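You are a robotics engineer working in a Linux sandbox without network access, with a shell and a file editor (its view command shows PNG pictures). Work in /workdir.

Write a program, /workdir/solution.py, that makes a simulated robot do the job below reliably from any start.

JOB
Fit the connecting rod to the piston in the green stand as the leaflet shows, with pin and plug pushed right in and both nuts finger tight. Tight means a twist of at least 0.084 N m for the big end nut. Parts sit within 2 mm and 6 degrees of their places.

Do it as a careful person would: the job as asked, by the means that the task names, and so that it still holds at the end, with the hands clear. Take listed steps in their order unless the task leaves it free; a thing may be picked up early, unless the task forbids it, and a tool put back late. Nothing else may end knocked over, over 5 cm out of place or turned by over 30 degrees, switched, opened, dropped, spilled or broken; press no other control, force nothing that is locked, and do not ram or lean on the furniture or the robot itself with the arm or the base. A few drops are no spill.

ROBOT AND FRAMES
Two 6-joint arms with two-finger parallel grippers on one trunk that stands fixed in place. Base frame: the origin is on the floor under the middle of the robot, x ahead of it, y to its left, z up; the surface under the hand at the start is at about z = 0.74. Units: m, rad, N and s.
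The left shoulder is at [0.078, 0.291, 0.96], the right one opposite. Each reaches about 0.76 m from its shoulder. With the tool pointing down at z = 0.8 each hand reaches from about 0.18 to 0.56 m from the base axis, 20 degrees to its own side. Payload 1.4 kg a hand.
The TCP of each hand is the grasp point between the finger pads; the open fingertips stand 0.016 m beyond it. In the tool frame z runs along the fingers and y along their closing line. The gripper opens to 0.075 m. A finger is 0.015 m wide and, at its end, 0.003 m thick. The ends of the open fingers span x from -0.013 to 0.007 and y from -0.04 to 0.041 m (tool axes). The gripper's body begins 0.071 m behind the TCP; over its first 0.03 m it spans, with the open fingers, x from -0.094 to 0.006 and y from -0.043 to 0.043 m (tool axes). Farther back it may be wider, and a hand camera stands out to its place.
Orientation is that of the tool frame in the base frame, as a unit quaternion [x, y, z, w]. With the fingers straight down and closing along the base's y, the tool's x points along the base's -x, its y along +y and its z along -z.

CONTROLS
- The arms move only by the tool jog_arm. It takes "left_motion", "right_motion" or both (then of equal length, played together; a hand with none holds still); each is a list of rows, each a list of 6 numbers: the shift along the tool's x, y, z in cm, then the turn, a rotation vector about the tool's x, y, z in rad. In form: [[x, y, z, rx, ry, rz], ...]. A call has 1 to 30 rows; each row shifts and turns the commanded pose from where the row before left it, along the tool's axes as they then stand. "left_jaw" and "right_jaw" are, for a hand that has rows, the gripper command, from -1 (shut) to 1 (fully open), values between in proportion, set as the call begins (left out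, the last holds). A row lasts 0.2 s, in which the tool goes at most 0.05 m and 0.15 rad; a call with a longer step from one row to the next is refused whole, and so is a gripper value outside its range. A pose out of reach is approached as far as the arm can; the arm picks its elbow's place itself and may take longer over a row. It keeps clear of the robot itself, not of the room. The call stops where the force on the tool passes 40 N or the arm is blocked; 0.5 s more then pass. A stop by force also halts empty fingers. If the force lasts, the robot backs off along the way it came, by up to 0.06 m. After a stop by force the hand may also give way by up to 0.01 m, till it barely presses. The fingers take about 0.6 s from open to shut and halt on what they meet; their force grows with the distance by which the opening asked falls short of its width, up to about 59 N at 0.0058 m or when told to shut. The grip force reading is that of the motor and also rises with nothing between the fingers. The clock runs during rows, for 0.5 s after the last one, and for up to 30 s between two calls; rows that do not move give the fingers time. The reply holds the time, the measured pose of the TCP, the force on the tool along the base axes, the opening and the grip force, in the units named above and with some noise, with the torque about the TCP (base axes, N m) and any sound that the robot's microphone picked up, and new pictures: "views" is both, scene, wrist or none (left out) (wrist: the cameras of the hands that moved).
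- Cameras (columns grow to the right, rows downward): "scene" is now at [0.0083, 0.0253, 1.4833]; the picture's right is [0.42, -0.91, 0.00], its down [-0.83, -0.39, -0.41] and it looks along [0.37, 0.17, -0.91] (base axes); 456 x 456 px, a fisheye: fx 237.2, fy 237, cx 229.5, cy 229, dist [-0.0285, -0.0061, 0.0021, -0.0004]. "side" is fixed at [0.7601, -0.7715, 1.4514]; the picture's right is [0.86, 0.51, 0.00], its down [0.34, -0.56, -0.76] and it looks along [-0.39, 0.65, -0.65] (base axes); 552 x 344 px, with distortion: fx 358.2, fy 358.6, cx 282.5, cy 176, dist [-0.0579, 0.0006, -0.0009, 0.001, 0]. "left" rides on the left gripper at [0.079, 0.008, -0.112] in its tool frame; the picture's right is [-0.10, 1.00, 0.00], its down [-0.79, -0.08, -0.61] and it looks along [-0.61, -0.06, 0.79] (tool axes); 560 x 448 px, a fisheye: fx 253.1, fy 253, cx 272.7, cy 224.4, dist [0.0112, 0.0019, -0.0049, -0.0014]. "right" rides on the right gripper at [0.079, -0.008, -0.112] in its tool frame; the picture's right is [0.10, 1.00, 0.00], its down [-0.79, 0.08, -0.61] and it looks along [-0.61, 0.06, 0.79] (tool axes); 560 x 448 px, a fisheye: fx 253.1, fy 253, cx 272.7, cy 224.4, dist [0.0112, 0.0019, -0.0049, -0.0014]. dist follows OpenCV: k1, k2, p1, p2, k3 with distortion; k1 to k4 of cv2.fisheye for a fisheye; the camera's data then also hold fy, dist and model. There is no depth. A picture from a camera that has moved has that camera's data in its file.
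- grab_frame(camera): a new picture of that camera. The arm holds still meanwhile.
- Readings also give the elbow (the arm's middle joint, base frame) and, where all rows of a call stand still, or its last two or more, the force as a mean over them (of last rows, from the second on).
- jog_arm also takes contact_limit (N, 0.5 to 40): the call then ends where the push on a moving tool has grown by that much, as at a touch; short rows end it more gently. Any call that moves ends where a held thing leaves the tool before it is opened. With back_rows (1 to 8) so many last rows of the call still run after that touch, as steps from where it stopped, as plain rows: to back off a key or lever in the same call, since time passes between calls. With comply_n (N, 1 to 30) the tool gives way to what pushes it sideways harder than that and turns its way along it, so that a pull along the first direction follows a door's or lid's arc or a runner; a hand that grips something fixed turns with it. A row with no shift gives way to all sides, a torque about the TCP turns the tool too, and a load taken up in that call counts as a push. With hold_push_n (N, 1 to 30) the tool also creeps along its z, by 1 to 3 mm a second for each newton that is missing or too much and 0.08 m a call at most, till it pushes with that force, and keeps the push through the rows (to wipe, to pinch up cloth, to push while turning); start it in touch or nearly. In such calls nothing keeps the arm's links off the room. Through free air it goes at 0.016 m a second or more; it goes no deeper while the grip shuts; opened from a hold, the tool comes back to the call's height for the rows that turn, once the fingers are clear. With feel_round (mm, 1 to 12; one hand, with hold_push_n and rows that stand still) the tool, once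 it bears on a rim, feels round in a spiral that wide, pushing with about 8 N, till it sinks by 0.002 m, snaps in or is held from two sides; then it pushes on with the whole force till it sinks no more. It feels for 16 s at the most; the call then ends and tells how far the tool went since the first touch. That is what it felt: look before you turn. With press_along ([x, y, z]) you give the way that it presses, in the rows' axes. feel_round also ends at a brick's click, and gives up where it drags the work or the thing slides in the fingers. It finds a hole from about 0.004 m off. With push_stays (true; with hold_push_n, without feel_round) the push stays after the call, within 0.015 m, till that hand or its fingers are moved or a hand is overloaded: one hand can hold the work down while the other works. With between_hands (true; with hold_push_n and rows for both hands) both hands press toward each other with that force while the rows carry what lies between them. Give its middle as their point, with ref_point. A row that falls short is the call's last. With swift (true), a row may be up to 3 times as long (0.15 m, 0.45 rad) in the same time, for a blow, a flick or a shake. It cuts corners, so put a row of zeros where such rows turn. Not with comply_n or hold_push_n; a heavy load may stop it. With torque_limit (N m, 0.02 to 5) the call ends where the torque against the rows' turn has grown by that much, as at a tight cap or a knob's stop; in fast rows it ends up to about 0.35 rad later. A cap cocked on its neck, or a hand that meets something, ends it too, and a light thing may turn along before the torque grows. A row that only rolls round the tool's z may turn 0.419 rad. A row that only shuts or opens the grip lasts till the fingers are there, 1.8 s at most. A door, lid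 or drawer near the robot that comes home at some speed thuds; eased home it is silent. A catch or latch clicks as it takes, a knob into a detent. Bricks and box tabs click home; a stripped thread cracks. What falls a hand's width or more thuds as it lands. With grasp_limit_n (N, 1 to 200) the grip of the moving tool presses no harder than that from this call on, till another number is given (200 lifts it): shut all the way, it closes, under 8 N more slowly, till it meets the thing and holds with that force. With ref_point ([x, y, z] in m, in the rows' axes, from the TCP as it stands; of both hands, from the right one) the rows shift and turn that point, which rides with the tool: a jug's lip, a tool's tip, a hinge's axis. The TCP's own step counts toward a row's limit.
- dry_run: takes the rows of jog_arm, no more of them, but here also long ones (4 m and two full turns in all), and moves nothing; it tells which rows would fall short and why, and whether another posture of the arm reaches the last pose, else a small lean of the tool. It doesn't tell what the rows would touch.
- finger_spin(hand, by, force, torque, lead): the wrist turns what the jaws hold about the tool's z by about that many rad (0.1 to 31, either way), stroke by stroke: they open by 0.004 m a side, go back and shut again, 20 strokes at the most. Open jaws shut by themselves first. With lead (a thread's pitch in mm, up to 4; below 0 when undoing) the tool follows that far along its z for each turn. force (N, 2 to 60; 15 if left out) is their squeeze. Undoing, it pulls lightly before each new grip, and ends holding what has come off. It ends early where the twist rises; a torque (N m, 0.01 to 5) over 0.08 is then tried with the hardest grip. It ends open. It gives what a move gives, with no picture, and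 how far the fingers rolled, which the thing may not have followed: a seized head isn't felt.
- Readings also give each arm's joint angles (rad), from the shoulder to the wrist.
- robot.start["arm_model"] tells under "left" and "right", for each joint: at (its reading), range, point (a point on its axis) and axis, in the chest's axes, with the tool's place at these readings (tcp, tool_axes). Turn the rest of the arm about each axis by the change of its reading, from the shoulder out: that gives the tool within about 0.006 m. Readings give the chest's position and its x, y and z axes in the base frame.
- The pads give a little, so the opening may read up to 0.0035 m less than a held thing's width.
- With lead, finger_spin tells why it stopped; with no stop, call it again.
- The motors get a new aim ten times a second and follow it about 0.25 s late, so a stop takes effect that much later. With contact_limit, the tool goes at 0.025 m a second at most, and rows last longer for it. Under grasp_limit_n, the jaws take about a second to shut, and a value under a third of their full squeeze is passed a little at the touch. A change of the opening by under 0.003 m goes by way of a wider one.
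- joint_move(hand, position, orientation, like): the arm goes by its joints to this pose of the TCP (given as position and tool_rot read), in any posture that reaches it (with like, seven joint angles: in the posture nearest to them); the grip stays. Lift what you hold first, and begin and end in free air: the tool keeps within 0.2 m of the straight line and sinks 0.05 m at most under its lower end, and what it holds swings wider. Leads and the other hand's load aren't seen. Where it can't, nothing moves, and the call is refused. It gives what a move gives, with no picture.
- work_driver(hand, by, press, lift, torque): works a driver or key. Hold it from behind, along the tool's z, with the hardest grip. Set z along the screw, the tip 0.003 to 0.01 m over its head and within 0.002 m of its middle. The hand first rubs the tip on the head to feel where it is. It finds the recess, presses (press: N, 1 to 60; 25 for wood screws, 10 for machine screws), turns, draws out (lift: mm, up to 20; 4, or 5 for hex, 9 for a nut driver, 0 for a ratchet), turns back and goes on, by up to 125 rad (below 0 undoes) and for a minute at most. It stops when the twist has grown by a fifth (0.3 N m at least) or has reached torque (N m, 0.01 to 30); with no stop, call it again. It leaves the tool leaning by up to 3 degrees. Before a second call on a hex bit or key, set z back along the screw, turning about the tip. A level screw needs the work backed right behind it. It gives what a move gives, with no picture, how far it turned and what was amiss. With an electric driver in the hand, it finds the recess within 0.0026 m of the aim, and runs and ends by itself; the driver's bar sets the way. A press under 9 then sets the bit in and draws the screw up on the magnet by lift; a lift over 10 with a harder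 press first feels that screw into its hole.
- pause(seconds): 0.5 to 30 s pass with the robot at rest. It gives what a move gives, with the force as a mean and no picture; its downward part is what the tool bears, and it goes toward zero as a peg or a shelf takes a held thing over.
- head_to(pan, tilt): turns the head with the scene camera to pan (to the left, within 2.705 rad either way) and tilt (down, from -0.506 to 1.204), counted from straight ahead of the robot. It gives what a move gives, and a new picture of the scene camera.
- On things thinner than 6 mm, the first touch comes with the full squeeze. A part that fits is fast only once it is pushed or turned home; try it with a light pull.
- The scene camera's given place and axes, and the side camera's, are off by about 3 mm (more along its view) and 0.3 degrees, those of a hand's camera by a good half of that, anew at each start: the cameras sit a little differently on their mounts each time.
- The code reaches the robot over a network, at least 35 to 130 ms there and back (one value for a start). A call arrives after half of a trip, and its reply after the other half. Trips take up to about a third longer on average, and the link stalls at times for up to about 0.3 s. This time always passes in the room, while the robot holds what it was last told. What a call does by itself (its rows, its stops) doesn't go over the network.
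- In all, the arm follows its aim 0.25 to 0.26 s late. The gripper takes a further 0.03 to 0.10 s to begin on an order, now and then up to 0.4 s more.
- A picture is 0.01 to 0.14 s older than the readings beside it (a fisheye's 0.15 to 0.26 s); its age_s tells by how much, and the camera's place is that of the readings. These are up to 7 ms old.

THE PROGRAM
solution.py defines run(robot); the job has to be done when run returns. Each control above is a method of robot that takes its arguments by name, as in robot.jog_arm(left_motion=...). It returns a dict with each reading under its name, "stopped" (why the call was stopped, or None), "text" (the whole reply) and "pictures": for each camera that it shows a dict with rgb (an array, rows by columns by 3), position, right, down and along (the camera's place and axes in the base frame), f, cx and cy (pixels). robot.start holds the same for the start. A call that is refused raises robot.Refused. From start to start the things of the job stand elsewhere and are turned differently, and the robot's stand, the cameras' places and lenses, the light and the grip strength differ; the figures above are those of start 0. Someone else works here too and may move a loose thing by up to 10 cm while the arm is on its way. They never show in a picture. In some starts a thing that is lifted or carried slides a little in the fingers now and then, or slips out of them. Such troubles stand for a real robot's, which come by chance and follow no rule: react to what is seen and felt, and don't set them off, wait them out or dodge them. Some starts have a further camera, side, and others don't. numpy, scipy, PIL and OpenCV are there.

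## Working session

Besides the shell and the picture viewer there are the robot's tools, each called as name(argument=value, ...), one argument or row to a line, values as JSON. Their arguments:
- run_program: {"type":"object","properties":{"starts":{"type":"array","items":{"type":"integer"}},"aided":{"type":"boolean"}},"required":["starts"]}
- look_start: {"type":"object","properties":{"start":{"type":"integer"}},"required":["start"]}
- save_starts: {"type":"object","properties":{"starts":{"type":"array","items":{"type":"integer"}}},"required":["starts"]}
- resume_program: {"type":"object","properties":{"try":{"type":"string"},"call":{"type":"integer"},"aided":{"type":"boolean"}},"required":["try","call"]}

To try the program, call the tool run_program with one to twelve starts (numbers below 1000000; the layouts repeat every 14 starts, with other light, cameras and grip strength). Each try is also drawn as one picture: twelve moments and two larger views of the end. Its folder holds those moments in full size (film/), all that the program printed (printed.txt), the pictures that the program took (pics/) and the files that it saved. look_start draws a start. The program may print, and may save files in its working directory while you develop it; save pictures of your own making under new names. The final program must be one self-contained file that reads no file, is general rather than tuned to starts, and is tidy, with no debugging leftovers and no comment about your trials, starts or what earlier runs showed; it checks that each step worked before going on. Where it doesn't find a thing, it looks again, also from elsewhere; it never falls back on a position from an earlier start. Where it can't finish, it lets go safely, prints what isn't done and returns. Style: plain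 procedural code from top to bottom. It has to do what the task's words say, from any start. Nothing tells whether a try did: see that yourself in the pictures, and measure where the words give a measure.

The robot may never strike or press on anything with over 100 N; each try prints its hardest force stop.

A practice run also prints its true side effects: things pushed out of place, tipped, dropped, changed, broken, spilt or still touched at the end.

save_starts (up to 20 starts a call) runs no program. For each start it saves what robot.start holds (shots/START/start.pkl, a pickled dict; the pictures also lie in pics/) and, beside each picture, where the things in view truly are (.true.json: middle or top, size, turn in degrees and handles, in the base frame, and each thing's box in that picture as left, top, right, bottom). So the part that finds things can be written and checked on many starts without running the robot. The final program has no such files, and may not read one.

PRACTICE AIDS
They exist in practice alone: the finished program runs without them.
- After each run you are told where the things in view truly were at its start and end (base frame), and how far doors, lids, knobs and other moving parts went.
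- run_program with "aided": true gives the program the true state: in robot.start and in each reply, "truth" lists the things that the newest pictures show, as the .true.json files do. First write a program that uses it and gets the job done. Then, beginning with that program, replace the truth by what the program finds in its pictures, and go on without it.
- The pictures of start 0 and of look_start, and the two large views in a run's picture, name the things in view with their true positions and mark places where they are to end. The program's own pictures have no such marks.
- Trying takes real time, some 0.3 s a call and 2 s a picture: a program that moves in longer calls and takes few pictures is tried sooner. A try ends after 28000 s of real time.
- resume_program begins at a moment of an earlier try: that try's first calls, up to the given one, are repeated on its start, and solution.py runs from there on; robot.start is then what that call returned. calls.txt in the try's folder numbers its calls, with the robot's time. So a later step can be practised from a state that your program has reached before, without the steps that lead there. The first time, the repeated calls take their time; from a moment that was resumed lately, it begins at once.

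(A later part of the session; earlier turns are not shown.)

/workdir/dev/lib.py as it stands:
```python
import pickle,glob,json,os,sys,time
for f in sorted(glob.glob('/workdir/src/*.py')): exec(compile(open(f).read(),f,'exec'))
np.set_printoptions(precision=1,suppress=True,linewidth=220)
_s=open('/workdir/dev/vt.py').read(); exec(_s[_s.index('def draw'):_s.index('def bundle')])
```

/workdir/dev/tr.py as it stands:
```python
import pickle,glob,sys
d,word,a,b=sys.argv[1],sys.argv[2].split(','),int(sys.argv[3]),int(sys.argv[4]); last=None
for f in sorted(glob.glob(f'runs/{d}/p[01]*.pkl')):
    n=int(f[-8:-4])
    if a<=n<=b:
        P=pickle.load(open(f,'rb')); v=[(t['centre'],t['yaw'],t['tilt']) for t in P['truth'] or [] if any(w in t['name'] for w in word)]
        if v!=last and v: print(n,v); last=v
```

```bash
cd /workdir && wc -l src/* && cat src/80_pick.py
```

```text
   107 src/10_math.py
    70 src/20_mesh.py
    91 src/30_shapes.py
   232 src/40_vision.py
   125 src/45_spot.py
   127 src/50_arm.py
   163 src/55_belief.py
   256 src/60_motion.py
   258 src/70_find.py
   257 src/80_pick.py
   408 src/90_fit.py
  2094 total
# ---------------------------------------------------------------- picking things up

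SEAT = {"rod": shift(z=BORE_Z), "pin": shift(z=BORE_Z), "plug": shift(-19.3, 0, BORE_Z), "shell": shift(z=JOINT_Z),
        "cap": shift(z=JOINT_Z), "nut 1": shift(0, STUD_Y, CAP_TOP), "nut 2": shift(0, -STUD_Y, CAP_TOP)}
STANDOFF = dict(rod=shift(-40, 0, 47), pin=shift(-66), plug=shift(-42), shell=shift(z=72), cap=shift(z=60),
                nut=shift(z=34))

# How each thing is held for fitting: the fingertips' place in its frame, the width between them, the leans allowed.
FITTING_GRASP = dict(rod=((2.2, 0, 48), 17, (70, 66, 73)), pin=((-11, 0, -1.5), 15.8, (45, 48, 42)),
                     plug=((-12.1, 0, -1.9), 16.3, (45, 42, 48)), shell=((-9.8, 0, -4), 40, (46, 50, 42, 38)),
                     cap=((3, 0, 8.5), 66, (45, 50, 40, 35)), nut=((4.5, 0, 8), 13, (48, 51, 44, 40, 35)))

# Where each thing can be pinched just to move it: a point in its frame, the closing line, the width, and a cost.
PINCHES = dict(
    rod=[((0, 0, 62), EY, 18, 0), ((0, 0, 62), EX, 10, 0)] + [((0, y, 118.15), EZ, 55.7, 1) for y in (-27, 27)],
    pin=[((0, 0, 0), EX, 41, 0.3)] + [((0, 0, 0), rot(EX * a * DEG) @ EY, 16, 0) for a in range(0, 180, 30)],
    plug=[((-6.5, 0, 0), rot(EX * a * DEG) @ EY, 16, 0) for a in range(0, 180, 15)],
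    shell=[((-10, 0, -4), EY, 40, 0.3), ((10, 0, -4), EY, 40, 0.3), ((0, 0, -14), EX, 25, 0)],
    cap=[((0, 0, 11), EY, 66, 0), ((0, 0, 15), EX, 25, 0)],
    nut=[((0, 0, 6.3), EZ, 14, 0)] + [((0, 0, 6.3), rot(EZ * a * DEG) @ EY, 14, 0) for a in range(0, 180, 10)]
    + [((0, 0, 6.3), rot(EY * a * DEG) @ EZ, 17, 0.6) for a in (-60, -30, 30, 60)])


def grasp_pose(tip, lean):
    """A tool pose that heads along x, from the fingertips' place (mm) and the lean (degrees)."""
    R = tool_axes(0, lean * DEG)
    return pose(R, np.array(tip) * MM - R @ TIP)


def likenesses(name):
    """The turns after which a thing is the same as before, or becomes so when it is gripped."""
    if kind(name) == "nut":
        return [turn(EZ * yaw * DEG) for yaw in range(0, 360, 15) if yaw % 60 != 30]
    return [shift()] if name == "plug" else [shift(), HALF_TURN]


def seat(job, name, arm=None):
    """Where a part belongs, going by the part that carries it. A nut faces the arm that brings it."""
    carrier = "stand" if name == "rod" else "piston" if name in ("pin", "plug") else "rod"
    T = job["at"][carrier] @ inv(SEAT.get(carrier, shift())) @ SEAT[name]
    arm = arm or holder(job, name)
    if kind(name) == "nut" and arm:
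        return T @ turn(EZ * (bearing(T[:3, 3], arm["base"]) - bearing(T[:3, 0])))
    return T


def fitting_grasps(job, name):
    """The grasps in which a thing can be fitted. 'tool' is the tool's pose in the frame of a likeness of it."""
    tip, width, leans = FITTING_GRASP[kind(name)]
    grasps = []
    for arm, (rank, lean) in itertools.product(ready_arms(job), enumerate(leans)):
        G = grasp_pose(tip, lean)
        q, spare = joints_for(arm, seat(job, name, arm) @ np.array([STANDOFF[kind(name)] @ G, G]))
        if spare.min() > 0.08 and clearance(job, arm, q, BODY_BALLS, [name]).min() > 0.003:
            cost = 0.15 * rank + 0.1 / spare.min()
            grasps += [dict(arm=arm, like=S, tool=G, width=width, cost=cost + 0.3 * abs(np.sin(3 * bearing(S[:3, 0]))))
                       for S in likenesses(name)]
    return grasps


def pinch_grasps(job, name, leans, tilts):
    """Grasps that are good enough to move a resting thing, for pairs of a lean and a tilt to the side."""
    T, grasps = job["at"][name], []
    floor = lowest(name, T) + 3.5 * MM
    for (point, closing, width, cost), back in itertools.product(PINCHES[kind(name)], (-1, 1)):
        centre, slope = apply(T, np.array(point) * MM), T[2, :3] @ closing
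        if abs(slope) < 0.35 and centre[2] > middle(name, T)[2] - 8 * MM:
            heading, tilt = bearing(T[:3, :3] @ closing) + back * np.pi / 2, tilts * 14 / width - back * slope
            R = rot(EZ * heading) @ rot(EX * tilt[:, None]) @ tool_axes(0, leans[:, None])
            tips = centre + 3 * MM * R[..., 2]
            bottom = tips[:, 2] - np.abs(R[:, 2]) @ [6.5, opening(width) / 2, 1.5] * MM
            raised = np.maximum(floor - bottom, 0)
            tools = inv(T) @ pose(R, tips + raised[:, None] * EZ - R @ TIP)
            costs = cost + 0.3 * np.abs(leans) + 6 * tilts ** 2 + 0.5 * np.maximum(raised / MM - 5.5, 0)
            grasps += [dict(arm=arm, like=shift(), tool=G, width=width, cost=total, end=T)
                       for arm in ready_arms(job) for G, total in zip(tools, costs)]
    return grasps


def tips_needed(name, T):
    """By how many quarter turns a resting thing has to be tipped before it can be taken for fitting."""
    x, _, z = T[2, :3]
    return round(dict(rod=1 - abs(x), pin=abs(x), plug=abs(x), nut=1 - abs(z)).get(kind(name), 1 - z))


def tipping_grasps(job, name):
    """Grasps in which a thing can be swung about the closing line, so that it falls on a better side when let go."""
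    T, grasps = job["at"][name], []
    for lean in np.array([48, 40, -30, -38]) * DEG:
        for plan in pinch_grasps(job, name, np.array([lean]), np.zeros(1)):
            tool = T @ plan["tool"]
            end = turn(tool[:3, 1] * np.sign(lean) * 78 * DEG, apply(tool, TIP)) @ T
            if tips_needed(name, end) < tips_needed(name, T):
                grasps.append(dict(plan, end=end))
    return grasps


def opening(width):
    return min(width + 16, 75)


def strain(job, name, arm, width, tools):
    """How awkward it is for an arm to grasp a thing at these tool poses and lift it; infinite where it cannot."""
    q, spare = joints_for(arm, np.array([tools, shift(z=25) @ tools]))
    cost, reached = np.full(len(tools), np.inf), spare.min(0) > 0.05
    q, spare = q[:, reached], spare.min(0)[reached]
    support = ["bench", "block"] if lowest(name, job["at"][name]) > BENCH + 0.005 else ["bench"]
    room = np.minimum(clearance(job, arm, q, BODY_BALLS, [name]) - 0.002,
                      clearance(job, arm, q, finger_balls(opening(width)), [name] + support)).min(0)
    cramped = np.where(room > -0.001, 0.005 / (room + 0.003), np.inf)
    cost[reached] = 0.1 * norm(q[0, :, 4:]) ** 2 + 0.08 / spare + cramped
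    return cost + sum(0.7 * (np.abs((tools - T) * [1, 1, 1, 30]).max((1, 2)) < 0.15) for T in job["tried"])


def ranked(job, name, grasps):
    """Those of the grasps that can be made on the thing where it lies, the easiest first."""
    found = []
    for hand, width in sorted({(plan["arm"]["hand"], plan["width"]) for plan in grasps}):
        group = [plan for plan in grasps if plan["arm"] is job[hand] and plan["width"] == width]
        tools = job["at"][name] @ np.array([plan["like"] @ plan["tool"] for plan in group])
        found += [dict(plan, cost=plan["cost"] + more)
                  for plan, more in zip(group, strain(job, name, job[hand], width, tools)) if more < np.inf]
    return sorted(found, key=lambda plan: plan["cost"])


def handier_place(job, name, grasps, wanted):
    """One of the grasps, with a 'goal' for the tool that sets the thing down where a wanted grasp can be made."""
    T, random, n = job["at"][name], job["random"], 1200
    centre, balls = middle(name, T) * [1, 1, 0], box_balls(name)
    spots = apply(job["at"]["stand"], random.uniform([-0.28, -0.33, 0], [-0.05, 0.33, 0], (n, 3))) * [1, 1, 0]
    yaws = random.uniform(-np.pi, np.pi, n)
    moves = pose(rot(EZ * yaws[:, None]), spots) @ pose(p=-centre)
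    room = box_room(job, (moves @ T @ pose(p=balls[:, None, :3]))[..., :3, 3].swapaxes(0, 1), balls[:, 3], [name])
    free = (room > 0.025) & (spots[:, 0] > 0.3)
    moves, cost = moves[free], (norm(spots - centre) + 0.1 * np.abs(yaws))[free] + 0.01 / room[free]
    wanted = sorted(wanted, key=lambda plan: plan["cost"])[:14]
    if wanted:
        cost += 2 * np.min([strain(job, name, plan["arm"], plan["width"], moves @ T @ plan["like"] @ plan["tool"])
                            + plan["cost"] for plan in wanted], axis=0)
    choices = []
    for plan in grasps:
        chosen = [other["tool"] for other in choices if other["arm"] is plan["arm"]]
        if len(choices) < 12 and all(norm(between(plan["tool"], G)) > 0.35 for G in chosen):
            tool = plan["end"] @ plan["tool"]
            fingers = apply(tool, finger_balls(opening(plan["width"]))[:, :3])
            bottom = min(lowest(name, plan["end"]), fingers[:, 2].min() - 4 * MM)
            goals = moves @ pose(p=(BENCH + MM - bottom) * EZ) @ tool
            total = plan["cost"] + cost + strain(job, name, plan["arm"], plan["width"], goals)
            choices.append(dict(plan, goal=goals[total.argmin()], cost=total.min()))
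    return min((plan for plan in choices if plan["cost"] < np.inf), key=lambda plan: plan["cost"], default=None)


def plan_grasp(job, name):
    """A grasp for fitting a thing, or else one with a goal on the bench that brings such a grasp nearer."""
    tipped = tips_needed(name, job["at"][name])
    wanted = tipping_grasps(job, name) if tipped else fitting_grasps(job, name)
    direct = ranked(job, name, wanted)
    plan = None
    if not direct or direct[0]["cost"] > 2:
        n = 2400 // len(PINCHES[kind(name)])
        leans, tilts = job["random"].triangular(-20, 48, 56, n) * DEG, job["random"].triangular(-28, 0, 28, n) * DEG
        shifting = ranked(job, name, pinch_grasps(job, name, leans, tilts))
        if shifting and wanted and (not direct or direct[0]["cost"] > shifting[0]["cost"] + 1):
            plan = handier_place(job, name, shifting, wanted)
    if direct and not plan:
        plan = handier_place(job, name, direct, []) if tipped else direct[0]
    if not plan:
        raise Unfinished("no hand can take the %s from where it lies to its place" % name)
    log('plan', name, plan['arm']['hand'] + ' %.1f' % plan['cost'], plan.get('goal', [None])[0], direct and direct[0]['cost'])
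    return plan


def hover(job, name, plan):
    """Bring the open fingers over a thing, checking its place in pictures on the way. False if it is not there."""
    arm, G, width = plan["arm"], plan["tool"], plan["width"]
    least = 0.35 if name in job["fallen"] else dict(pin=0.35, nut=0.42).get(kind(name), 0.5)
    if "goal" not in plan and name not in ("rod", "cap"):  # a steeper view tells how far ahead a small part lies
        T = job["at"][name] @ G
        steps = np.outer([50, 30, 0, -20], T[:3, 2] * [1, 1, 0]) + np.outer([95, 85, 80, 70], EZ)
        overs = pose(p=steps * MM) @ T
        for over in overs[strain(job, name, arm, width, overs) < np.inf][:1]:
            travel(job, arm, over, gap=opening(width))
            sight(job, look(job, arm), name, least)
    travel(job, arm, shift(z=25) @ job["at"][name] @ G, gap=opening(width), exact=True)
    view, points = look(job, arm), middle(name, job["at"][name]) + 4 * MM * np.eye(3)
    return sight(job, view, name, least) or hidden(view["T"][:3, 3], points, join(*others(job, name))).any()


def grasp(job, name, plan):
    """Take a thing and lift it a little. False if it is no longer there or does not sit well in the fingers."""
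    arm, G, width, exact = use(job, plan["arm"]), plan["tool"], plan["width"], "goal" not in plan
    job["at"][name] = job["at"][name] @ plan["like"]
    job["tried"].append(job["at"][name] @ G)
    if not hover(job, name, plan):
        return False
    T = job["at"][name] @ G
    follow(job, arm, line(shift(z=25) @ T, T, 4))
    for back in range(4):
        aim = (TIP, apply(T @ shift(z=-back), TIP), T[:3, 2], *((0.8, 1.3) if exact and name != "rod" else (1.5, 1.5)))
        trim(job, arm, *aim)
        relax(job, arm)
        trim(job, arm, *aim)
        send(job, arm, [], gap=0, rest=5, grasp_limit_n=45 if name == "rod" else 30)
        log('  shut', arm['gap'], (apply(inv(T) @ tool_at(arm), TIP) - TIP) * 1e3)
        if not racked(job, name) or arm["gap"] < width + 0.5 or back == 3:
            break
        set_gap(job, arm, opening(width))  # the fingers have met the rails that the part lies on
    missed = apply(inv(T) @ tool_at(arm), TIP) - TIP
    if not (width - 5 if exact else 7) < arm["gap"] < width + 3:
        set_gap(job, arm, opening(width))
        rise(job, arm)
        return False
    arm.update(holds=name, grip=pose(p=-missed * [1, 0, 1]) @ inv(G), taken=tool_at(arm))
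    follow(job, arm, line(tool_at(arm), shift(z=30) @ T, 5), wait=2)
    log('grasp', name, arm['hand'], arm['gap'], between(inv(G), arm['grip']) * 1e3)
    if exact and not sight_held(job, look(job, arm), [1.5, 1, 1.5], [2, 4, 2]):
        put_down(job, arm, T)
    return arm["holds"] == name


def rise(job, arm):
    follow(job, arm, line(tool_at(arm), shift(z=30) @ tool_at(arm), 8))


def release(job, arm):
    """Take the strain off the arm and open the fingers. The plug is let go under the push, or it would slide out."""
    name = arm["holds"]
    gap = arm["gap"] + (7 if name == "shell" else 14)  # beside the shell, the stand's guides leave little room
    T, arm["holds"] = where(job, name), None
    believe(job, name, T, spread(2, 3))
    if name == "plug" and T[2, 3] > BENCH + 0.04:
        send(job, arm, [], gap=21, rest=4)
    relax(job, arm)
    set_gap(job, arm, gap)


def put_down(job, arm, T):
    """Lower the tool to this pose, let go and rise again."""
    follow(job, arm, line(tool_at(arm), T, 4))
    lower(job, arm, TIP, np.clip((tool_at(arm) - T)[2, 3] / MM + 1, 0, 8))
    release(job, arm)
    rise(job, arm)


def pick(job, name):
    """Take a thing with a grasp in which it can be fitted, after moving or tipping it if need be."""
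    for _ in range(7):
        locate(job, name)
        plan = plan_grasp(job, name)
        if grasp(job, name, plan):
            if "goal" not in plan:
                return plan["arm"]
            travel(job, plan["arm"], shift(z=25) @ plan["goal"])
            put_down(job, plan["arm"], plan["goal"])
    raise Unfinished("the %s could not be picked up" % name)
```

```bash
cd /workdir && sed -n 200,330p runs/048_start169/log.txt; python3 dev/tr.py 048_start169 shell 268 300
```

```text
[297 551s 753s]   fit ['shell'] 0.48 [-0.4 -1.3 -0.4 -0.   0.  44.9]
[297 551s 753s]   fit ['shell'] 0.48 [ -0.4  -1.2  -0.3  -0.    0.  -59.3]
[297 551s 754s] recognise shell 1 0.5266524
[297 551s 754s]   fit ['shell'] 0.48 [ 0.1 -0.4 -0.2 -1.7  0.1 -2.2]
[297 551s 754s]   fit ['shell'] 0.48 [ 0.1 -0.8 -0.6 -1.9  0.8 -0.2]
[297 551s 757s] plan shell left 4.8 [-0.3  0.8  0.5  0.4] []
[300 561s 766s]   fit ['shell'] 0.33 [ 0.7  0.8 -0.1 25.9  6.1 -2.9]
[300 561s 766s]   fit ['shell'] 0.37 [ 3.5  0.2 -0.7 16.7  3.5  1.3]
[302 564s 772s]   fit ['shell'] 0.46 [ 0.5 -2.4 -1.3 -0.   0.  86.2]
[302 564s 772s]   fit ['shell'] 0.50 [  0.4  -2.5  -1.3  -0.    0.  -16.3]
[302 564s 772s]   fit ['shell'] 0.48 [ -0.5  -2.5  -1.   -0.    0.  -57.3]
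[302 564s 772s] recognise shell 1 0.5437692
[302 564s 772s]   fit ['shell'] 0.51 [ 0.3 -1.5 -0.6  6.5  3.6  4.5]
[302 564s 772s]   fit ['shell'] 0.50 [ 0.4 -1.7 -0.7  6.6  3.8  1.1]
[302 564s 775s] plan shell left 4.3 [-0.5  0.7  0.5  0.5] []
[305 574s 783s]   fit ['shell'] 0.28 [ 0.3 -0.5  0.  12.1  4.2  0.5]
[305 574s 783s]   fit ['shell'] 0.46 [ 3.1 -1.3 -0.6  6.4  1.   4.4]
[307 577s 789s]   fit ['shell'] 0.48 [ 1.5 -0.5  0.5 -0.   0.  -1.1]
[307 577s 789s]   fit ['shell'] 0.48 [   1.5   -0.6    0.5   -0.     0.  -105.2]
[307 577s 789s]   fit ['shell'] 0.37 [-1.9 -3.6  0.3  0.  -0.  16.9]
[307 577s 789s] recognise shell 1 0.5692227
[307 577s 790s]   fit ['shell'] 0.49 [ 0.   0.4 -0.1 14.4  6.7  0.7]
[307 577s 790s]   fit ['shell'] 0.48 [ 0.2  0.  -0.3  4.3  2.3  5.9]
[307 577s 792s] plan shell left 3.7 [-0.4  0.8  0.4  0.4] []
[310 587s 801s]   fit ['shell'] 0.40 [ 0.6  0.3  1.1 -2.1 -2.2 -1.7]
[310 587s 802s]   fit ['shell'] 0.43 [ 0.2  1.3  1.8  3.1  0.3 -0.9]
[312 591s 808s]   fit ['shell'] 0.50 [ 0.4 -0.8  0.2  0.   0.  63.4]
[312 591s 808s]   fit ['shell'] 0.54 [-0.7 -0.7  0.6 -0.   0.  38.4]
[312 591s 808s]   fit ['shell'] 0.47 [   0.2   -0.1    0.7   -0.     0.  -144.5]
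[312 591s 809s] recognise shell 1 0.63695604
[312 591s 809s]   fit ['shell'] 0.52 [ 0.7 -1.7  0.7  3.   0.1 -0.2]
[312 591s 809s]   fit ['shell'] 0.54 [-0.2  0.8  0.3  9.1  4.2 -3.9]
[312 591s 812s] plan shell left 5.1 [-0.6  0.5  0.6  0.4] []
[315 602s 821s]   fit ['shell'] 0.31 [ 1.2  0.1  0.5 -1.5 -1.3 -1. ]
[315 602s 821s]   fit ['shell'] 0.34 [ 3.5  0.7  2.  -8.6 -4.6 -0.5]
[317 604s 827s]   fit ['shell'] 0.45 [-0.8  3.7  2.1 -0.   0.   2.9]
[317 604s 827s]   fit ['shell'] 0.43 [  -0.6    3.2    1.9   -0.     0.  -106.9]
[317 604s 827s]   fit ['shell'] 0.41 [ -2.3   2.2   2.   -0.   -0.  -85.7]
[317 604s 827s] recognise shell 1 0.58224034
[317 604s 827s]   fit ['shell'] 0.44 [ -1.    0.7  -0.3 -40.3 -15.4   6.3]
[317 604s 827s]   fit ['shell'] 0.45 [-0.4 -1.   0.9 -2.9 -2.7  2.8]
[317 604s 830s] plan shell left 5.8 [-0.5  0.7  0.6  0.4] []
[320 614s 839s]   fit ['shell'] 0.37 [-0.4  1.3  0.4 -0.2 -0.3  0.2]
[320 614s 839s]   fit ['shell'] 0.38 [-0.7  2.   0.7 -0.3 -0.1  2.8]
[320 614s 839s] Traceback (most recent call last):
  File "solution.py", line 2037, in fit_part
    if advance(job, name):
       ~~~~~~~^^^^^^^^^^^
  File "solution.py", line 2005, in advance
    arm = holder(job, name) or pick(job, name)
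                               ~~~~^^^^^^^^^^^
  File "solution.py", line 1684, in pick
    raise Unfinished("the %s could not be picked up" % name)
<run_path>.Unfinished: the shell could not be picked up

[322 618s 846s]   fit ['shell'] 0.28 [  0.5  -2.4  -2.    0.    0.  -26.1]
[322 618s 846s]   fit ['shell'] 0.30 [   0.6   -2.1   -1.7   -0.     0.  -126.5]
[322 618s 846s]   fit ['shell'] 0.34 [-0.  -2.  -0.3 -0.   0.  46.1]
[322 618s 847s] recognise shell 1 0.39793384
[326 630s 857s] survey block 2 2 [ 439.3 -182.1  740.1]
[326 630s 857s] survey shell 0 0 [647.9  57.7 760.1]
[326 630s 858s] survey cap 2 2 [428.6 -33.8 740. ]
[326 630s 858s] survey nut 1 1 1 [ 505.5 -108.1  740. ]
[326 630s 858s] survey nut 2 0 0 [685.8 -19.1 740. ]
[329 640s 868s]   fit ['shell'] 0.54 [   0.2    1.2    0.6    0.     0.  -109.4]
[329 640s 868s]   fit ['shell'] 0.53 [  2.4  -0.    0.7   0.    0.  -61.5]
[329 640s 868s]   fit ['shell'] 0.50 [   2.6    1.2    2.5    0.     0.  -166.2]
[329 640s 869s] recognise shell 1 0.54012465
[329 640s 869s]   fit ['shell'] 0.51 [-0.2 -0.3  0.   8.8 -1.6  1.5]
[329 640s 869s]   fit ['shell'] 0.53 [-0.2 -0.4  0.   9.8 -1.4  0.9]
[329 640s 870s] Traceback (most recent call last):
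  File "solution.py", line 2005, in advance
    arm = holder(job, name) or pick(job, name)
                               ~~~~^^^^^^^^^^^
  File "solution.py", line 1678, in pick
    plan = plan_grasp(job, name)
  File "solution.py", line 1597, in plan_grasp
    raise Unfinished("no hand can take the %s from where it lies to its place" % name)
<run_path>.Unfinished: no hand can take the shell from where it lies to its place

[333 651s 882s] survey block 2 2 [ 439.3 -182.1  740.1]
[333 651s 882s] survey shell 0 0 [649.5  25.2 760. ]
[333 651s 882s] survey cap 2 2 [428.6 -33.8 740. ]
[333 651s 882s] survey nut 1 1 1 [ 505.5 -108.1  740. ]
[333 651s 882s] survey nut 2 0 0 [685.8 -19.1 740. ]
[336 661s 892s]   fit ['shell'] 0.54 [-4.   7.6  6.3  0.   0.  -5.2]
[336 661s 892s]   fit ['shell'] 0.43 [  3.    4.5   3.2   0.    0.  -95.1]
[336 661s 892s]   fit ['shell'] 0.41 [-1.2  4.6  3.   0.   0.  -2. ]
[336 661s 893s] recognise shell 1 0.42050904
[340 672s 905s] survey block 2 2 [ 439.3 -182.1  740.1]
[340 672s 905s] survey shell 0 0 [649.5  25.2 760. ]
[340 672s 905s] survey cap 1 1 [428.6 -33.8 740. ]
[340 672s 905s] survey nut 1 1 1 [ 505.5 -108.1  740. ]
[340 672s 905s] survey nut 2 0 0 [685.8 -19.1 740. ]
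[343 681s 915s]   fit ['shell'] 0.39 [ -0.2  -4.   -0.9  -0.    0.  125.1]
[343 681s 915s]   fit ['shell'] 0.39 [-0.1 -3.9 -0.8 -0.   0.  17.8]
[343 681s 915s]   fit ['shell'] 0.39 [ -0.3  -3.9  -0.8   0.    0.  -82.4]
[343 681s 915s] recognise shell 1 0.48482946
[343 681s 916s]   fit ['shell'] 0.41 [-0.1 -0.7 -0.3  4.4  0.9  3.3]
[343 681s 916s]   fit ['shell'] 0.39 [ -0.5   2.4  -3.3 -20.3  -3.3  -6.2]
[343 681s 919s] plan shell left 5.6 [-0.4  0.7  0.6  0.4] []
[346 691s 928s]   fit ['shell'] 0.31 [ 0.   0.2 -0.3  6.4  2.6  3.4]
[346 691s 928s]   fit ['shell'] 0.38 [ 3.1 -2.7 -0.   1.9 -0.5  2. ]
[348 694s 933s]   fit ['shell'] 0.50 [ 1.4 -4.2 -0.5 -0.   0.  35.3]
[348 694s 933s]   fit ['shell'] 0.47 [  1.4  -4.2  -0.5  -0.    0.  -66.2]
[348 694s 933s]   fit ['shell'] 0.48 [   1.2   -3.8   -0.3   -0.     0.  -174. ]
[348 694s 933s] recognise shell 1 0.60551167
[348 694s 933s]   fit ['shell'] 0.48 [ 0.2 -1.  -0.2 -4.9 -0.5 -1.8]
[348 694s 934s]   fit ['shell'] 0.50 [ 0.5 -1.6 -0.5 -7.4 -1.  -1.5]
[348 694s 936s] plan shell left 6.5 [-0.5  0.6  0.7  0.4] []
[351 703s 944s]   fit ['shell'] 0.40 [-0.5  1.6  0.   1.8  0.6 -3.6]
[351 703s 944s]   fit ['shell'] 0.40 [-0.1 -3.9 -2.2 -7.2 -2.3 -1.5]
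[353 706s 949s]   fit ['shell'] 0.34 [ 0.2 -3.2 -1.3  0.   0.  48.1]
[353 706s 949s]   fit ['shell'] 0.40 [-0.4 -4.5 -1.8  0.   0.  18.8]
[353 706s 950s]   fit ['shell'] 0.46 [ -0.9  -2.4  -0.4   0.    0.  -81.4]
[353 706s 950s] recognise shell 1 0.5177152
[353 706s 950s]   fit ['shell'] 0.39 [-0.1 -0.8 -0.1 16.3  3.2  4. ]
[353 706s 950s]   fit ['shell'] 0.42 [ 2.3 -1.6  1.3  1.9 -1.4 -1. ]
[357 717s 963s] survey block 2 2 [ 439.3 -182.1  740.1]
[357 717s 963s] survey shell 0 0 [649.9  61.9 760. ]
[357 717s 963s] survey cap 1 1 [428.6 -33.8 740. ]
[357 717s 963s] survey nut 1 1 1 [ 505.5 -108.1  740. ]
[357 717s 963s] survey nut 2 0 0 [685.8 -19.1 740. ]
[359 724s 971s]   fit ['shell'] 0.44 [-0.3  0.8  1.3 -0.   0.   3.3]
[359 724s 971s]   fit ['shell'] 0.47 [  0.1   1.4   1.6   0.   -0.  -70.4]
[359 724s 972s]   fit ['shell'] 0.41 [   0.6    0.1    0.9    0.     0.  -166.4]
[359 724s 972s] recognise shell 1 0.55580646
[359 724s 972s]   fit ['shell'] 0.42 [-0.2  0.7  0.2 29.4 14.8 14.9]
[359 724s 972s]   fit ['shell'] 0.47 [-0.9  2.2  1.  32.8 17.   4.9]
[359 724s 975s] plan shell left 4.3 [-0.6  0.5  0.6  0.4] []
[362 734s 984s]   fit ['shell'] 0.40 [ 0.3  0.3  0.5  0.3 -0.3  1.8]
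268 [([0.626, 0.074, 0.75], 19.0, 11)]
292 [([0.648, 0.044, 0.752], 79.0, 90)]
```

```bash
cd /workdir && python3 dev/pv.py 048_start169 268 270 273 292 295 297 names=shell,stand zoom=shell m=70 size=500x400 cols=3
```

```text
(no output)
```

View /workdir/v/a.png

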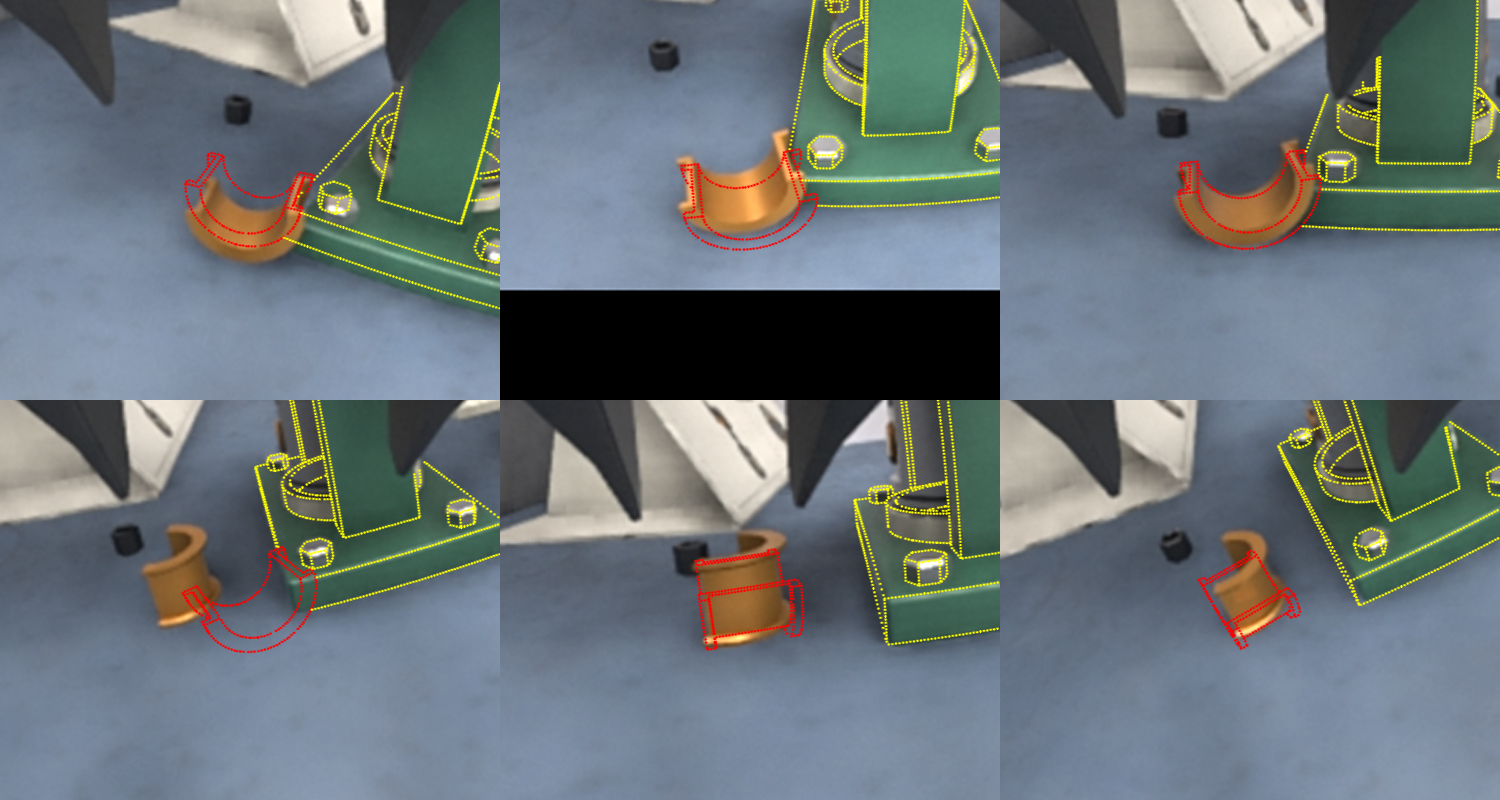

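```bash
cd /workdir && awk '$1>=268 && $1<=292' runs/048_start169/trace.txt | cut -c1-330; cat src/60_motion.py
```

```text
269 j12 l tip 60.7 69.6 119.9 | dq -30 -36 -67 0 103 234 | e -1 23 -3 4 -3 -0 | g 56.2 0 | F -2 0 0
271 j13 l tip 56.7 86.9 45.7 | dq 33 79 130 -147 30 16 | e -2 -0 1 6 1 2 | g 56.2 0 | F -4 1 0
272 j0 l tip 57.3 86.2 46.8 | dq -0 2 -6 4 0 -0 | e -2 -2 7 3 0 2 | g 56.2 0 | F 1 0 0
274 j10 l tip 54.3 85.0 18.6 | dq -0 72 -37 -8 11 -5 | e -0 -5 5 -5 -2 2 | g 56.2 0 | F -2 -0 -1
275 j2 l tip 52.3 87.3 11.4 | dq 3 17 -8 8 2 1 | e -2 14 6 -8 13 -1 | g 56.2 0 | F -5 1 1
276 j2 l tip 53.7 85.6 17.4 | dq 1 -7 -5 4 6 -1 | e -0 -41 3 -4 13 1 | g 56.2 0 | F 2 -0 -1
277 j2 l tip 54.9 84.0 18.8 | dq -1 3 -9 2 1 0 | e 1 21 7 -1 13 -0 | g 56.2 0 | F -2 1 1
278 j2 l tip 48.9 86.0 10.4 | dq 0 3 21 -0 1 0 | e -0 -5 1 1 -1 -0 | g 56.2 0 | F 3 -1 -0
279 j2 l tip 56.2 84.0 19.3 | dq -1 -3 -21 -5 -1 0 | e 0 -46 18 -19 1 -0 | g 56.2 0 | F -1 -2 -1
280 j2 l tip 51.9 85.3 14.2 | dq 0 9 -3 17 1 0 | e -0 17 0 5 -1 -0 | g 56.2 0 | F -5 -0 0
281 j2 l tip 55.9 84.3 23.5 | dq 0 -11 -11 4 -0 -1 | e -0 -36 8 -3 -12 1 | g 56.2 0 | F 6 -1 -1
282 j2 l tip 54.4 83.1 20.0 | dq -2 4 6 -6 0 1 | e 1 28 -8 16 -0 -1 | g 56.2 0 | F -2 0 2
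283 j2 l tip 51.1 86.4 14.7 | dq 2 0 16 0 -2 -0 | e -1 28 -18 16 -16 0 | g 56.2 0 | F -3 1 1
284 j2 l tip 51.4 85.6 15.6 | dq -0 4 -13 10 -1 1 | e 0 -6 10 -9 1 -0 | g 56.2 0 | F 2 1 -0
285 j2 l tip 55.7 84.1 20.2 | dq -1 -3 -7 -9 0 -1 | e 0 1 5 -12 -0 1 | g 56.2 0 | F -3 0 -0
286 j2 l tip 53.8 84.4 15.9 | dq -1 9 -5 6 -0 0 | e 1 22 2 12 0 -0 | g 56.2 0 | F -2 0 0
287 j2 l tip 52.7 85.1 15.8 | dq -0 1 -3 9 -0 0 | e 0 -2 1 8 0 -0 | g 56.2 0 | F -1 -0 0
288 j5 l tip 53.2 88.1 17.1 | dq 5 -1 -4 8 0 -0 | e -3 -1 4 -1 -0 0 | g 0.0 45 | F -1 1 0
289 j6 l tip 56.8 87.7 23.7 | dq 1 -2 -20 9 0 0 | e -1 -0 17 -9 -0 -0 | g 55.6 0 | F -1 0 0
290 j8 l tip 60.7 87.0 63.8 | dq 1 -49 -57 85 -0 -0 | e -0 8 3 0 0 0 | g 55.6 0 | F 2 -0 1
291 j10 l tip 42.8 94.6 63.7 | dq -16 -54 61 137 -30 480 | e -1 7 -4 -8 0 0 | g 74.7 0 | F -4 1 -0
# ---------------------------------------------------------------- keeping clear

# Balls (x, y, z, radius) that fill a hand's camera, its bracket, the motor and the fingers' rail, in the tool's frame.
BODY_BALLS = np.array([(84, 0, -119, 21)] + [(x, 0, -116, 8) for x in (0, 20, 40, 60)]
                      + [(-44, 0, z, 34) for z in (-100, -130, -160)]
                      + [(x, y, -78, 16) for x in (-82, -57, -32, -6) for y in (-32, 0, 32)]) * MM


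def finger_balls(gap):
    rows = ((12, 1.8, -7), (4, 2, -13), (-5, 2.5, -20), (-15, 3, -27), (-29, 6, -36), (-44, 9, -46), (-60, 11, -76))
    return np.array([(x, side * (gap / 2 + r), z, r) for z, r, back in rows for side in (1, -1)
                     for x in np.linspace(back + r, 7 - r, 2 + -back // 18)]) * MM


def box_balls(name):
    """Balls that fill a thing's boxes, in its own frame."""
    balls = []
    for low, high in np.array(BOXES[kind(name)], float):
        r = (high - low).min() / 2
        rows = [np.linspace(a + r, b - r, int(np.ceil((b - a) / r / 1.2 - 0.7))) for a, b in zip(low, high)]
        balls += [(*centre, r) for centre in itertools.product(*rows)]
    return np.array(balls) * MM


def load_balls(arm, gap):
    """The balls of a hand together with what it holds."""
    balls = np.vstack([BODY_BALLS, finger_balls(gap)])
    if not arm["holds"]:
        return balls
    held = box_balls(arm["holds"])
    return np.vstack([balls, np.c_[apply(arm["grip"], held[:, :3]), held[:, 3]]])


def arm_balls(arm, q, balls):
    """Centres and radii of the hand's balls, of balls along the links, and of the motor that juts from the wrist."""
    T, (_, places, axes) = tool_at(arm, q), skeleton(arm, q)
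    hand = np.einsum("...ij,nj->...ni", T[..., :3, :3], balls[:, :3]) + T[..., None, :3, 3]
    share = np.linspace(0.2, 1, 5)[:, None]
    links = [places[..., [i], :] * (1 - share) + places[..., [i + 1], :] * share for i in (1, 2)]
    motor = places[..., [4], :] - axes[..., [4], :] * np.array([[0], [0.04], [0.075]])
    return np.concatenate([hand, *links, motor], -2), np.r_[balls[:, 3], [0.05] * 10, [0.04] * 3]


def box_room(job, centres, radii, ignore):
    """How far balls keep from the furniture and the things that no hand holds."""
    boxes = job["furniture"] + [(T, box) for name, T in job["at"].items() for box in BOXES[kind(name)]
                                if name not in ignore and not holder(job, name)]
    room = np.ones(centres.shape[:-2])
    for T, (low, high) in boxes:
        outside = np.abs(apply(inv(T), centres) - np.add(low, high) / 2 * MM) - np.subtract(high, low) / 2 * MM
        room = np.minimum(room, (norm(np.maximum(outside, 0)) + np.minimum(outside.max(-1), 0) - radii).min(-1))
    return room


def clearance(job, arm, q, balls, ignore=(), other=None):
    """How far the arm keeps from the bench, the things on it and perhaps the other arm, at joint readings."""
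    centres, radii = arm_balls(arm, q, balls)
    room = np.minimum((centres[..., 2] - BENCH - radii).min(-1) + ("bench" in ignore),
                      box_room(job, centres, radii, ignore))
    for centre, radius in zip(*arm_balls(other, other["q"], BODY_BALLS)) if other else ():
        room = np.minimum(room, (norm(centres - centre) - radii - radius - 0.03).min(-1))
    return room


def other_arm(job, arm):
    return job[HANDS[1 - HANDS.index(arm["hand"])]]


def joint_line(a, b, step):
    return np.linspace(a, b, int(np.abs((b - a) * [1.4, 1.4, 1, 1, 1, 0.8]).max() / step) + 2)[1:]


def free_path(job, arm, goal, balls, first):
    """Joint rows to the goal that keep a margin, or as much of it as the two ends allow.

    The first attempt is straight; later ones rise and stray more and more."""
    start, random, other = arm["q"], job["random"], other_arm(job, arm)
    ends = clearance(job, arm, np.array([start, goal]), balls, (), other)
    for margin, attempt in itertools.product((0.025, 0.008), range(first, 150)):
        rise, stray = min(0.015 * attempt, 0.2) * random.uniform(0.3, 1, 2), min(0.006 * attempt, 0.35)
        bases = [[(start + goal) / 2], [start, goal], [start], [goal]][attempt % 4] if attempt else []
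        vias = [np.clip(q + up * np.array([0, -3.2, 1.6, 1, 0, 0]) + random.normal(0, stray, 6),
                        *(arm["limits"] + [0.1, -0.1]).T) for q, up in zip(bases, rise)]
        legs = list(itertools.pairwise([start, *vias, goal]))
        fine = np.vstack([joint_line(a, b, 0.04) for a, b in legs])
        tips = skeleton(arm, np.vstack([start, fine]))[0][:, :3, 3]
        gone = np.cumsum(norm(np.diff(tips, axis=0)))
        need = np.minimum(ends[0] + 10 * margin * gone, ends[1] + 10 * margin * (gone[-1] - gone)) - 0.004
        near_trunk = norm(tips[:, :2]).min() < 0.24
        if not near_trunk and (clearance(job, arm, fine, balls, (), other) >= np.minimum(need, margin)).all():
            return np.vstack([joint_line(a, b, 0.11) for a, b in legs])
    raise Unfinished("no free way for the %s arm" % arm["hand"])


# ---------------------------------------------------------------- moving

def anchor(job, arm, T):
    """Command a pose outright; rows only add to the commanded pose, which so drifts from what it is thought to be."""
    arm["command"] = T
    take_readings(job, job["robot"].joint_move(hand=arm["hand"], position=T[:3, 3].tolist(),
                                               orientation=Rotation.from_matrix(T[:3, :3]).as_quat().tolist()))


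def send(job, arm, commands, gap=None, wait=0, rest=0, **options):
    """Play commanded tool poses, with still rows before and after them. False if the arm was stopped."""
    hand, rows = arm["hand"], [[0.0] * 6] * wait
    for goal in commands:
        step = between(arm["command"], goal)
        n = int(max(norm(step[:3]) / 0.048, norm(step[3:]) / 0.145)) + 1
        for i in range(n):
            R = nudge(arm["command"], step * i / n)[:3, :3]
            rows.append(np.r_[100 * step[:3] @ R / n, step[3:] @ R / n].tolist())
        arm["command"] = goal
    rows += [[0.0] * 6] * rest
    if gap is not None:
        options[hand + "_jaw"] = float(np.clip(gap / 37.5 - 1, -1, 1))
    for first in range(0, len(rows), 30):
        reply = job["robot"].jog_arm(**{hand + "_motion": rows[first:first + 30]}, **options)
        take_readings(job, reply)
        slipped = arm["holds"] and (arm["gap"] < 6 or "left the tool" in str(reply["stopped"]))
        if slipped or reply["stopped"] or "out of reach" in reply["text"]:
            anchor(job, arm, arm["read"])
            if slipped:
                raise Slipped("the %s slipped out of the fingers" % arm["holds"])
            return False
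    return True


def ways_along(arm, rows):
    """For each row of joint angles, the way in which each joint has last turned."""
    ways, way, last = [], np.zeros(6), arm["q"]
    for q in rows:
        way, last = np.clip(way + (q - last) / 0.002, -1, 1), q
        ways.append(way)
    return np.array(ways)


def run_joints(job, arm, rows, force=np.zeros(3), **options):
    """Take the joints through these angles, with the tool bearing with a force, and bring them to rest."""
    ways = ways_along(arm, rows)
    rows, ways = np.vstack([rows, [rows[-1]] * 3]) - SAG, np.vstack([ways, [ways[-1]] * 2, np.zeros(6)])
    return send(job, arm, command_for(arm, rows, ways, force @ statics(arm, rows)[1][:, :3]), **options)


def follow(job, arm, poses, **options):
    """Take the tool through these true poses."""
    rows, spare = joints_for(arm, np.array(poses))
    if spare.min() < -0.12:
        raise Unfinished("the %s arm does not reach" % arm["hand"])
    return run_joints(job, arm, rows, **options)


def line(A, B, mm):
    """Poses from A to B, about so many mm apart."""
    step = between(A, B)
    n = int(max(norm(step[:3]), 0.1 * norm(step[3:])) / (mm * MM)) + 1
    return [nudge(A, step * (i + 1) / n) for i in range(n)]


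def travel(job, arm, T, gap=None, exact=False):
    """Go to a true pose by a free way; exact if fine work is to follow."""
    goal, spare = joints_for(arm, T)
    if spare < -0.05:
        raise Unfinished("the %s arm does not reach" % arm["hand"])
    for first in (0, 5, 13):
        rows = np.vstack([arm["q"], free_path(job, arm, goal, load_balls(arm, gap or arm["gap"]), first)])
        eased = goal + np.outer([0.45, 0.15, 0.04, 0], rows[-2] - goal)
        wait = 3 if gap and gap < arm["gap"] - 3 and len(rows) < 8 else 0
        if run_joints(job, arm, np.vstack([rows[1:-1], eased]), gap=gap, wait=wait):
            return anchor(job, arm, arm["command"]) if exact else None
    raise Unfinished("the %s arm was stopped on its way" % arm["hand"])


def step_joints(job, arm, steps, more=0.0, rest=1, **options):
    """Turn some joints by small angles; the others are left to their friction, which holds them still."""
    way = np.sign(steps)
    return send(job, arm, command_for(arm, arm["q"] + steps + more * way, way), rest=rest, **options)


def relax(job, arm, **options):
    """Let the arm stay where it is without pushing."""
    step_joints(job, arm, np.zeros((1, 6)), **options)


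def point_rates(arm, point):
    """How each joint nudges the tool, told about a point of the tool's frame."""
    return carried(tool_at(arm)[:3, :3] @ point) @ statics(arm, arm["q"])[1]


def best_step(rates, error):
    """The turn of the few joints that best takes away a weighted error; each joint that turns adds its jitter."""
    def cost(step):
        return norm(error - rates @ step) ** 2 + ((rates * JITTER * (step != 0)) ** 2).sum() / 4 + 400 * step @ step

    steps, damped = [], rates.T @ rates + 400 * np.eye(6)
    for joints in (list(c) for n in (1, 2, 3) for c in itertools.combinations(range(5), n)):
        steps.append(np.zeros(6))
        steps[-1][joints] = np.linalg.solve(damped[joints][:, joints], (error @ rates)[joints])
    return min(steps, key=cost)


def trim(job, arm, point, target, way=-EZ, along=1.2, across=1.0):
    """Bring a point of the tool to a target, to within so many mm along and across a way.

    On the way it learns the joints' friction, unless it fails, since then it may have been in touch."""
    weights = (np.eye(3) / across + np.outer(way, way) * (1 / along - 1 / across)) / MM
    friction = arm["friction"]
    for _ in range(9):
        error = weights @ (target - apply(tool_at(arm), point))
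        if norm(error) < 1:
            return True
        step, q = np.clip(best_step(weights @ point_rates(arm, point)[:3], error), -0.05, 0.05), arm["q"]
        if not step_joints(job, arm, step[None]):
            break
        lacking = (step - (arm["q"] - q)) * np.sign(step)
        more = np.clip(600 * lacking, np.where(lacking > 0.6 * np.abs(step), 2.5, -4), 4)
        arm["friction"] = np.clip(arm["friction"] + more * np.array([step > 0, step < 0]), -10, 16)
    arm["friction"] = friction
    return False


def creep(job, arm, point, target, way, stages):
    """Trim a point of the tool through stages (mm past a target, mm allowed to the side) till it meets something."""
    for mm, across in stages:
        if not trim(job, arm, point, target + mm * MM * way, way, 1.5, across):
            break


def lower(job, arm, point, mm):
    """Lower a point of the tool by the shoulder alone, which adds no sideways jitter."""
    step = np.eye(6)[1] * -mm * MM / point_rates(arm, point)[2, 1]
    step_joints(job, arm, np.linspace(0, 1, int(abs(mm) / 2.5) + 2)[1:, None] * step)


def bear(job, arm, poses, point, loads, **options):
    """Go through true poses while bearing with a load (force and torque, base axes) at a point of the tool."""
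    torque = np.array(loads) @ point_rates(arm, point)
    q = joints_for(arm, np.array(poses))[0]
    return send(job, arm, command_for(arm, q, np.tanh((q - arm["q"] + torque / STIFFNESS) / 0.01), torque), **options)


def set_gap(job, arm, gap, **options):
    """Open or shut the fingers with the arm at rest."""
    relax(job, arm, gap=gap, rest=5, **options)


def rest_pose(arm):
    side = 1 if arm["hand"] == "left" else -1
    return tool_at(arm, np.array([0.95 * side, 0.05, 1.5, 1.35, 0, 0]))


def park(job, arm):
    if norm(between(tool_at(arm), rest_pose(arm))[:3]) > 0.03:
        travel(job, arm, rest_pose(arm))
```

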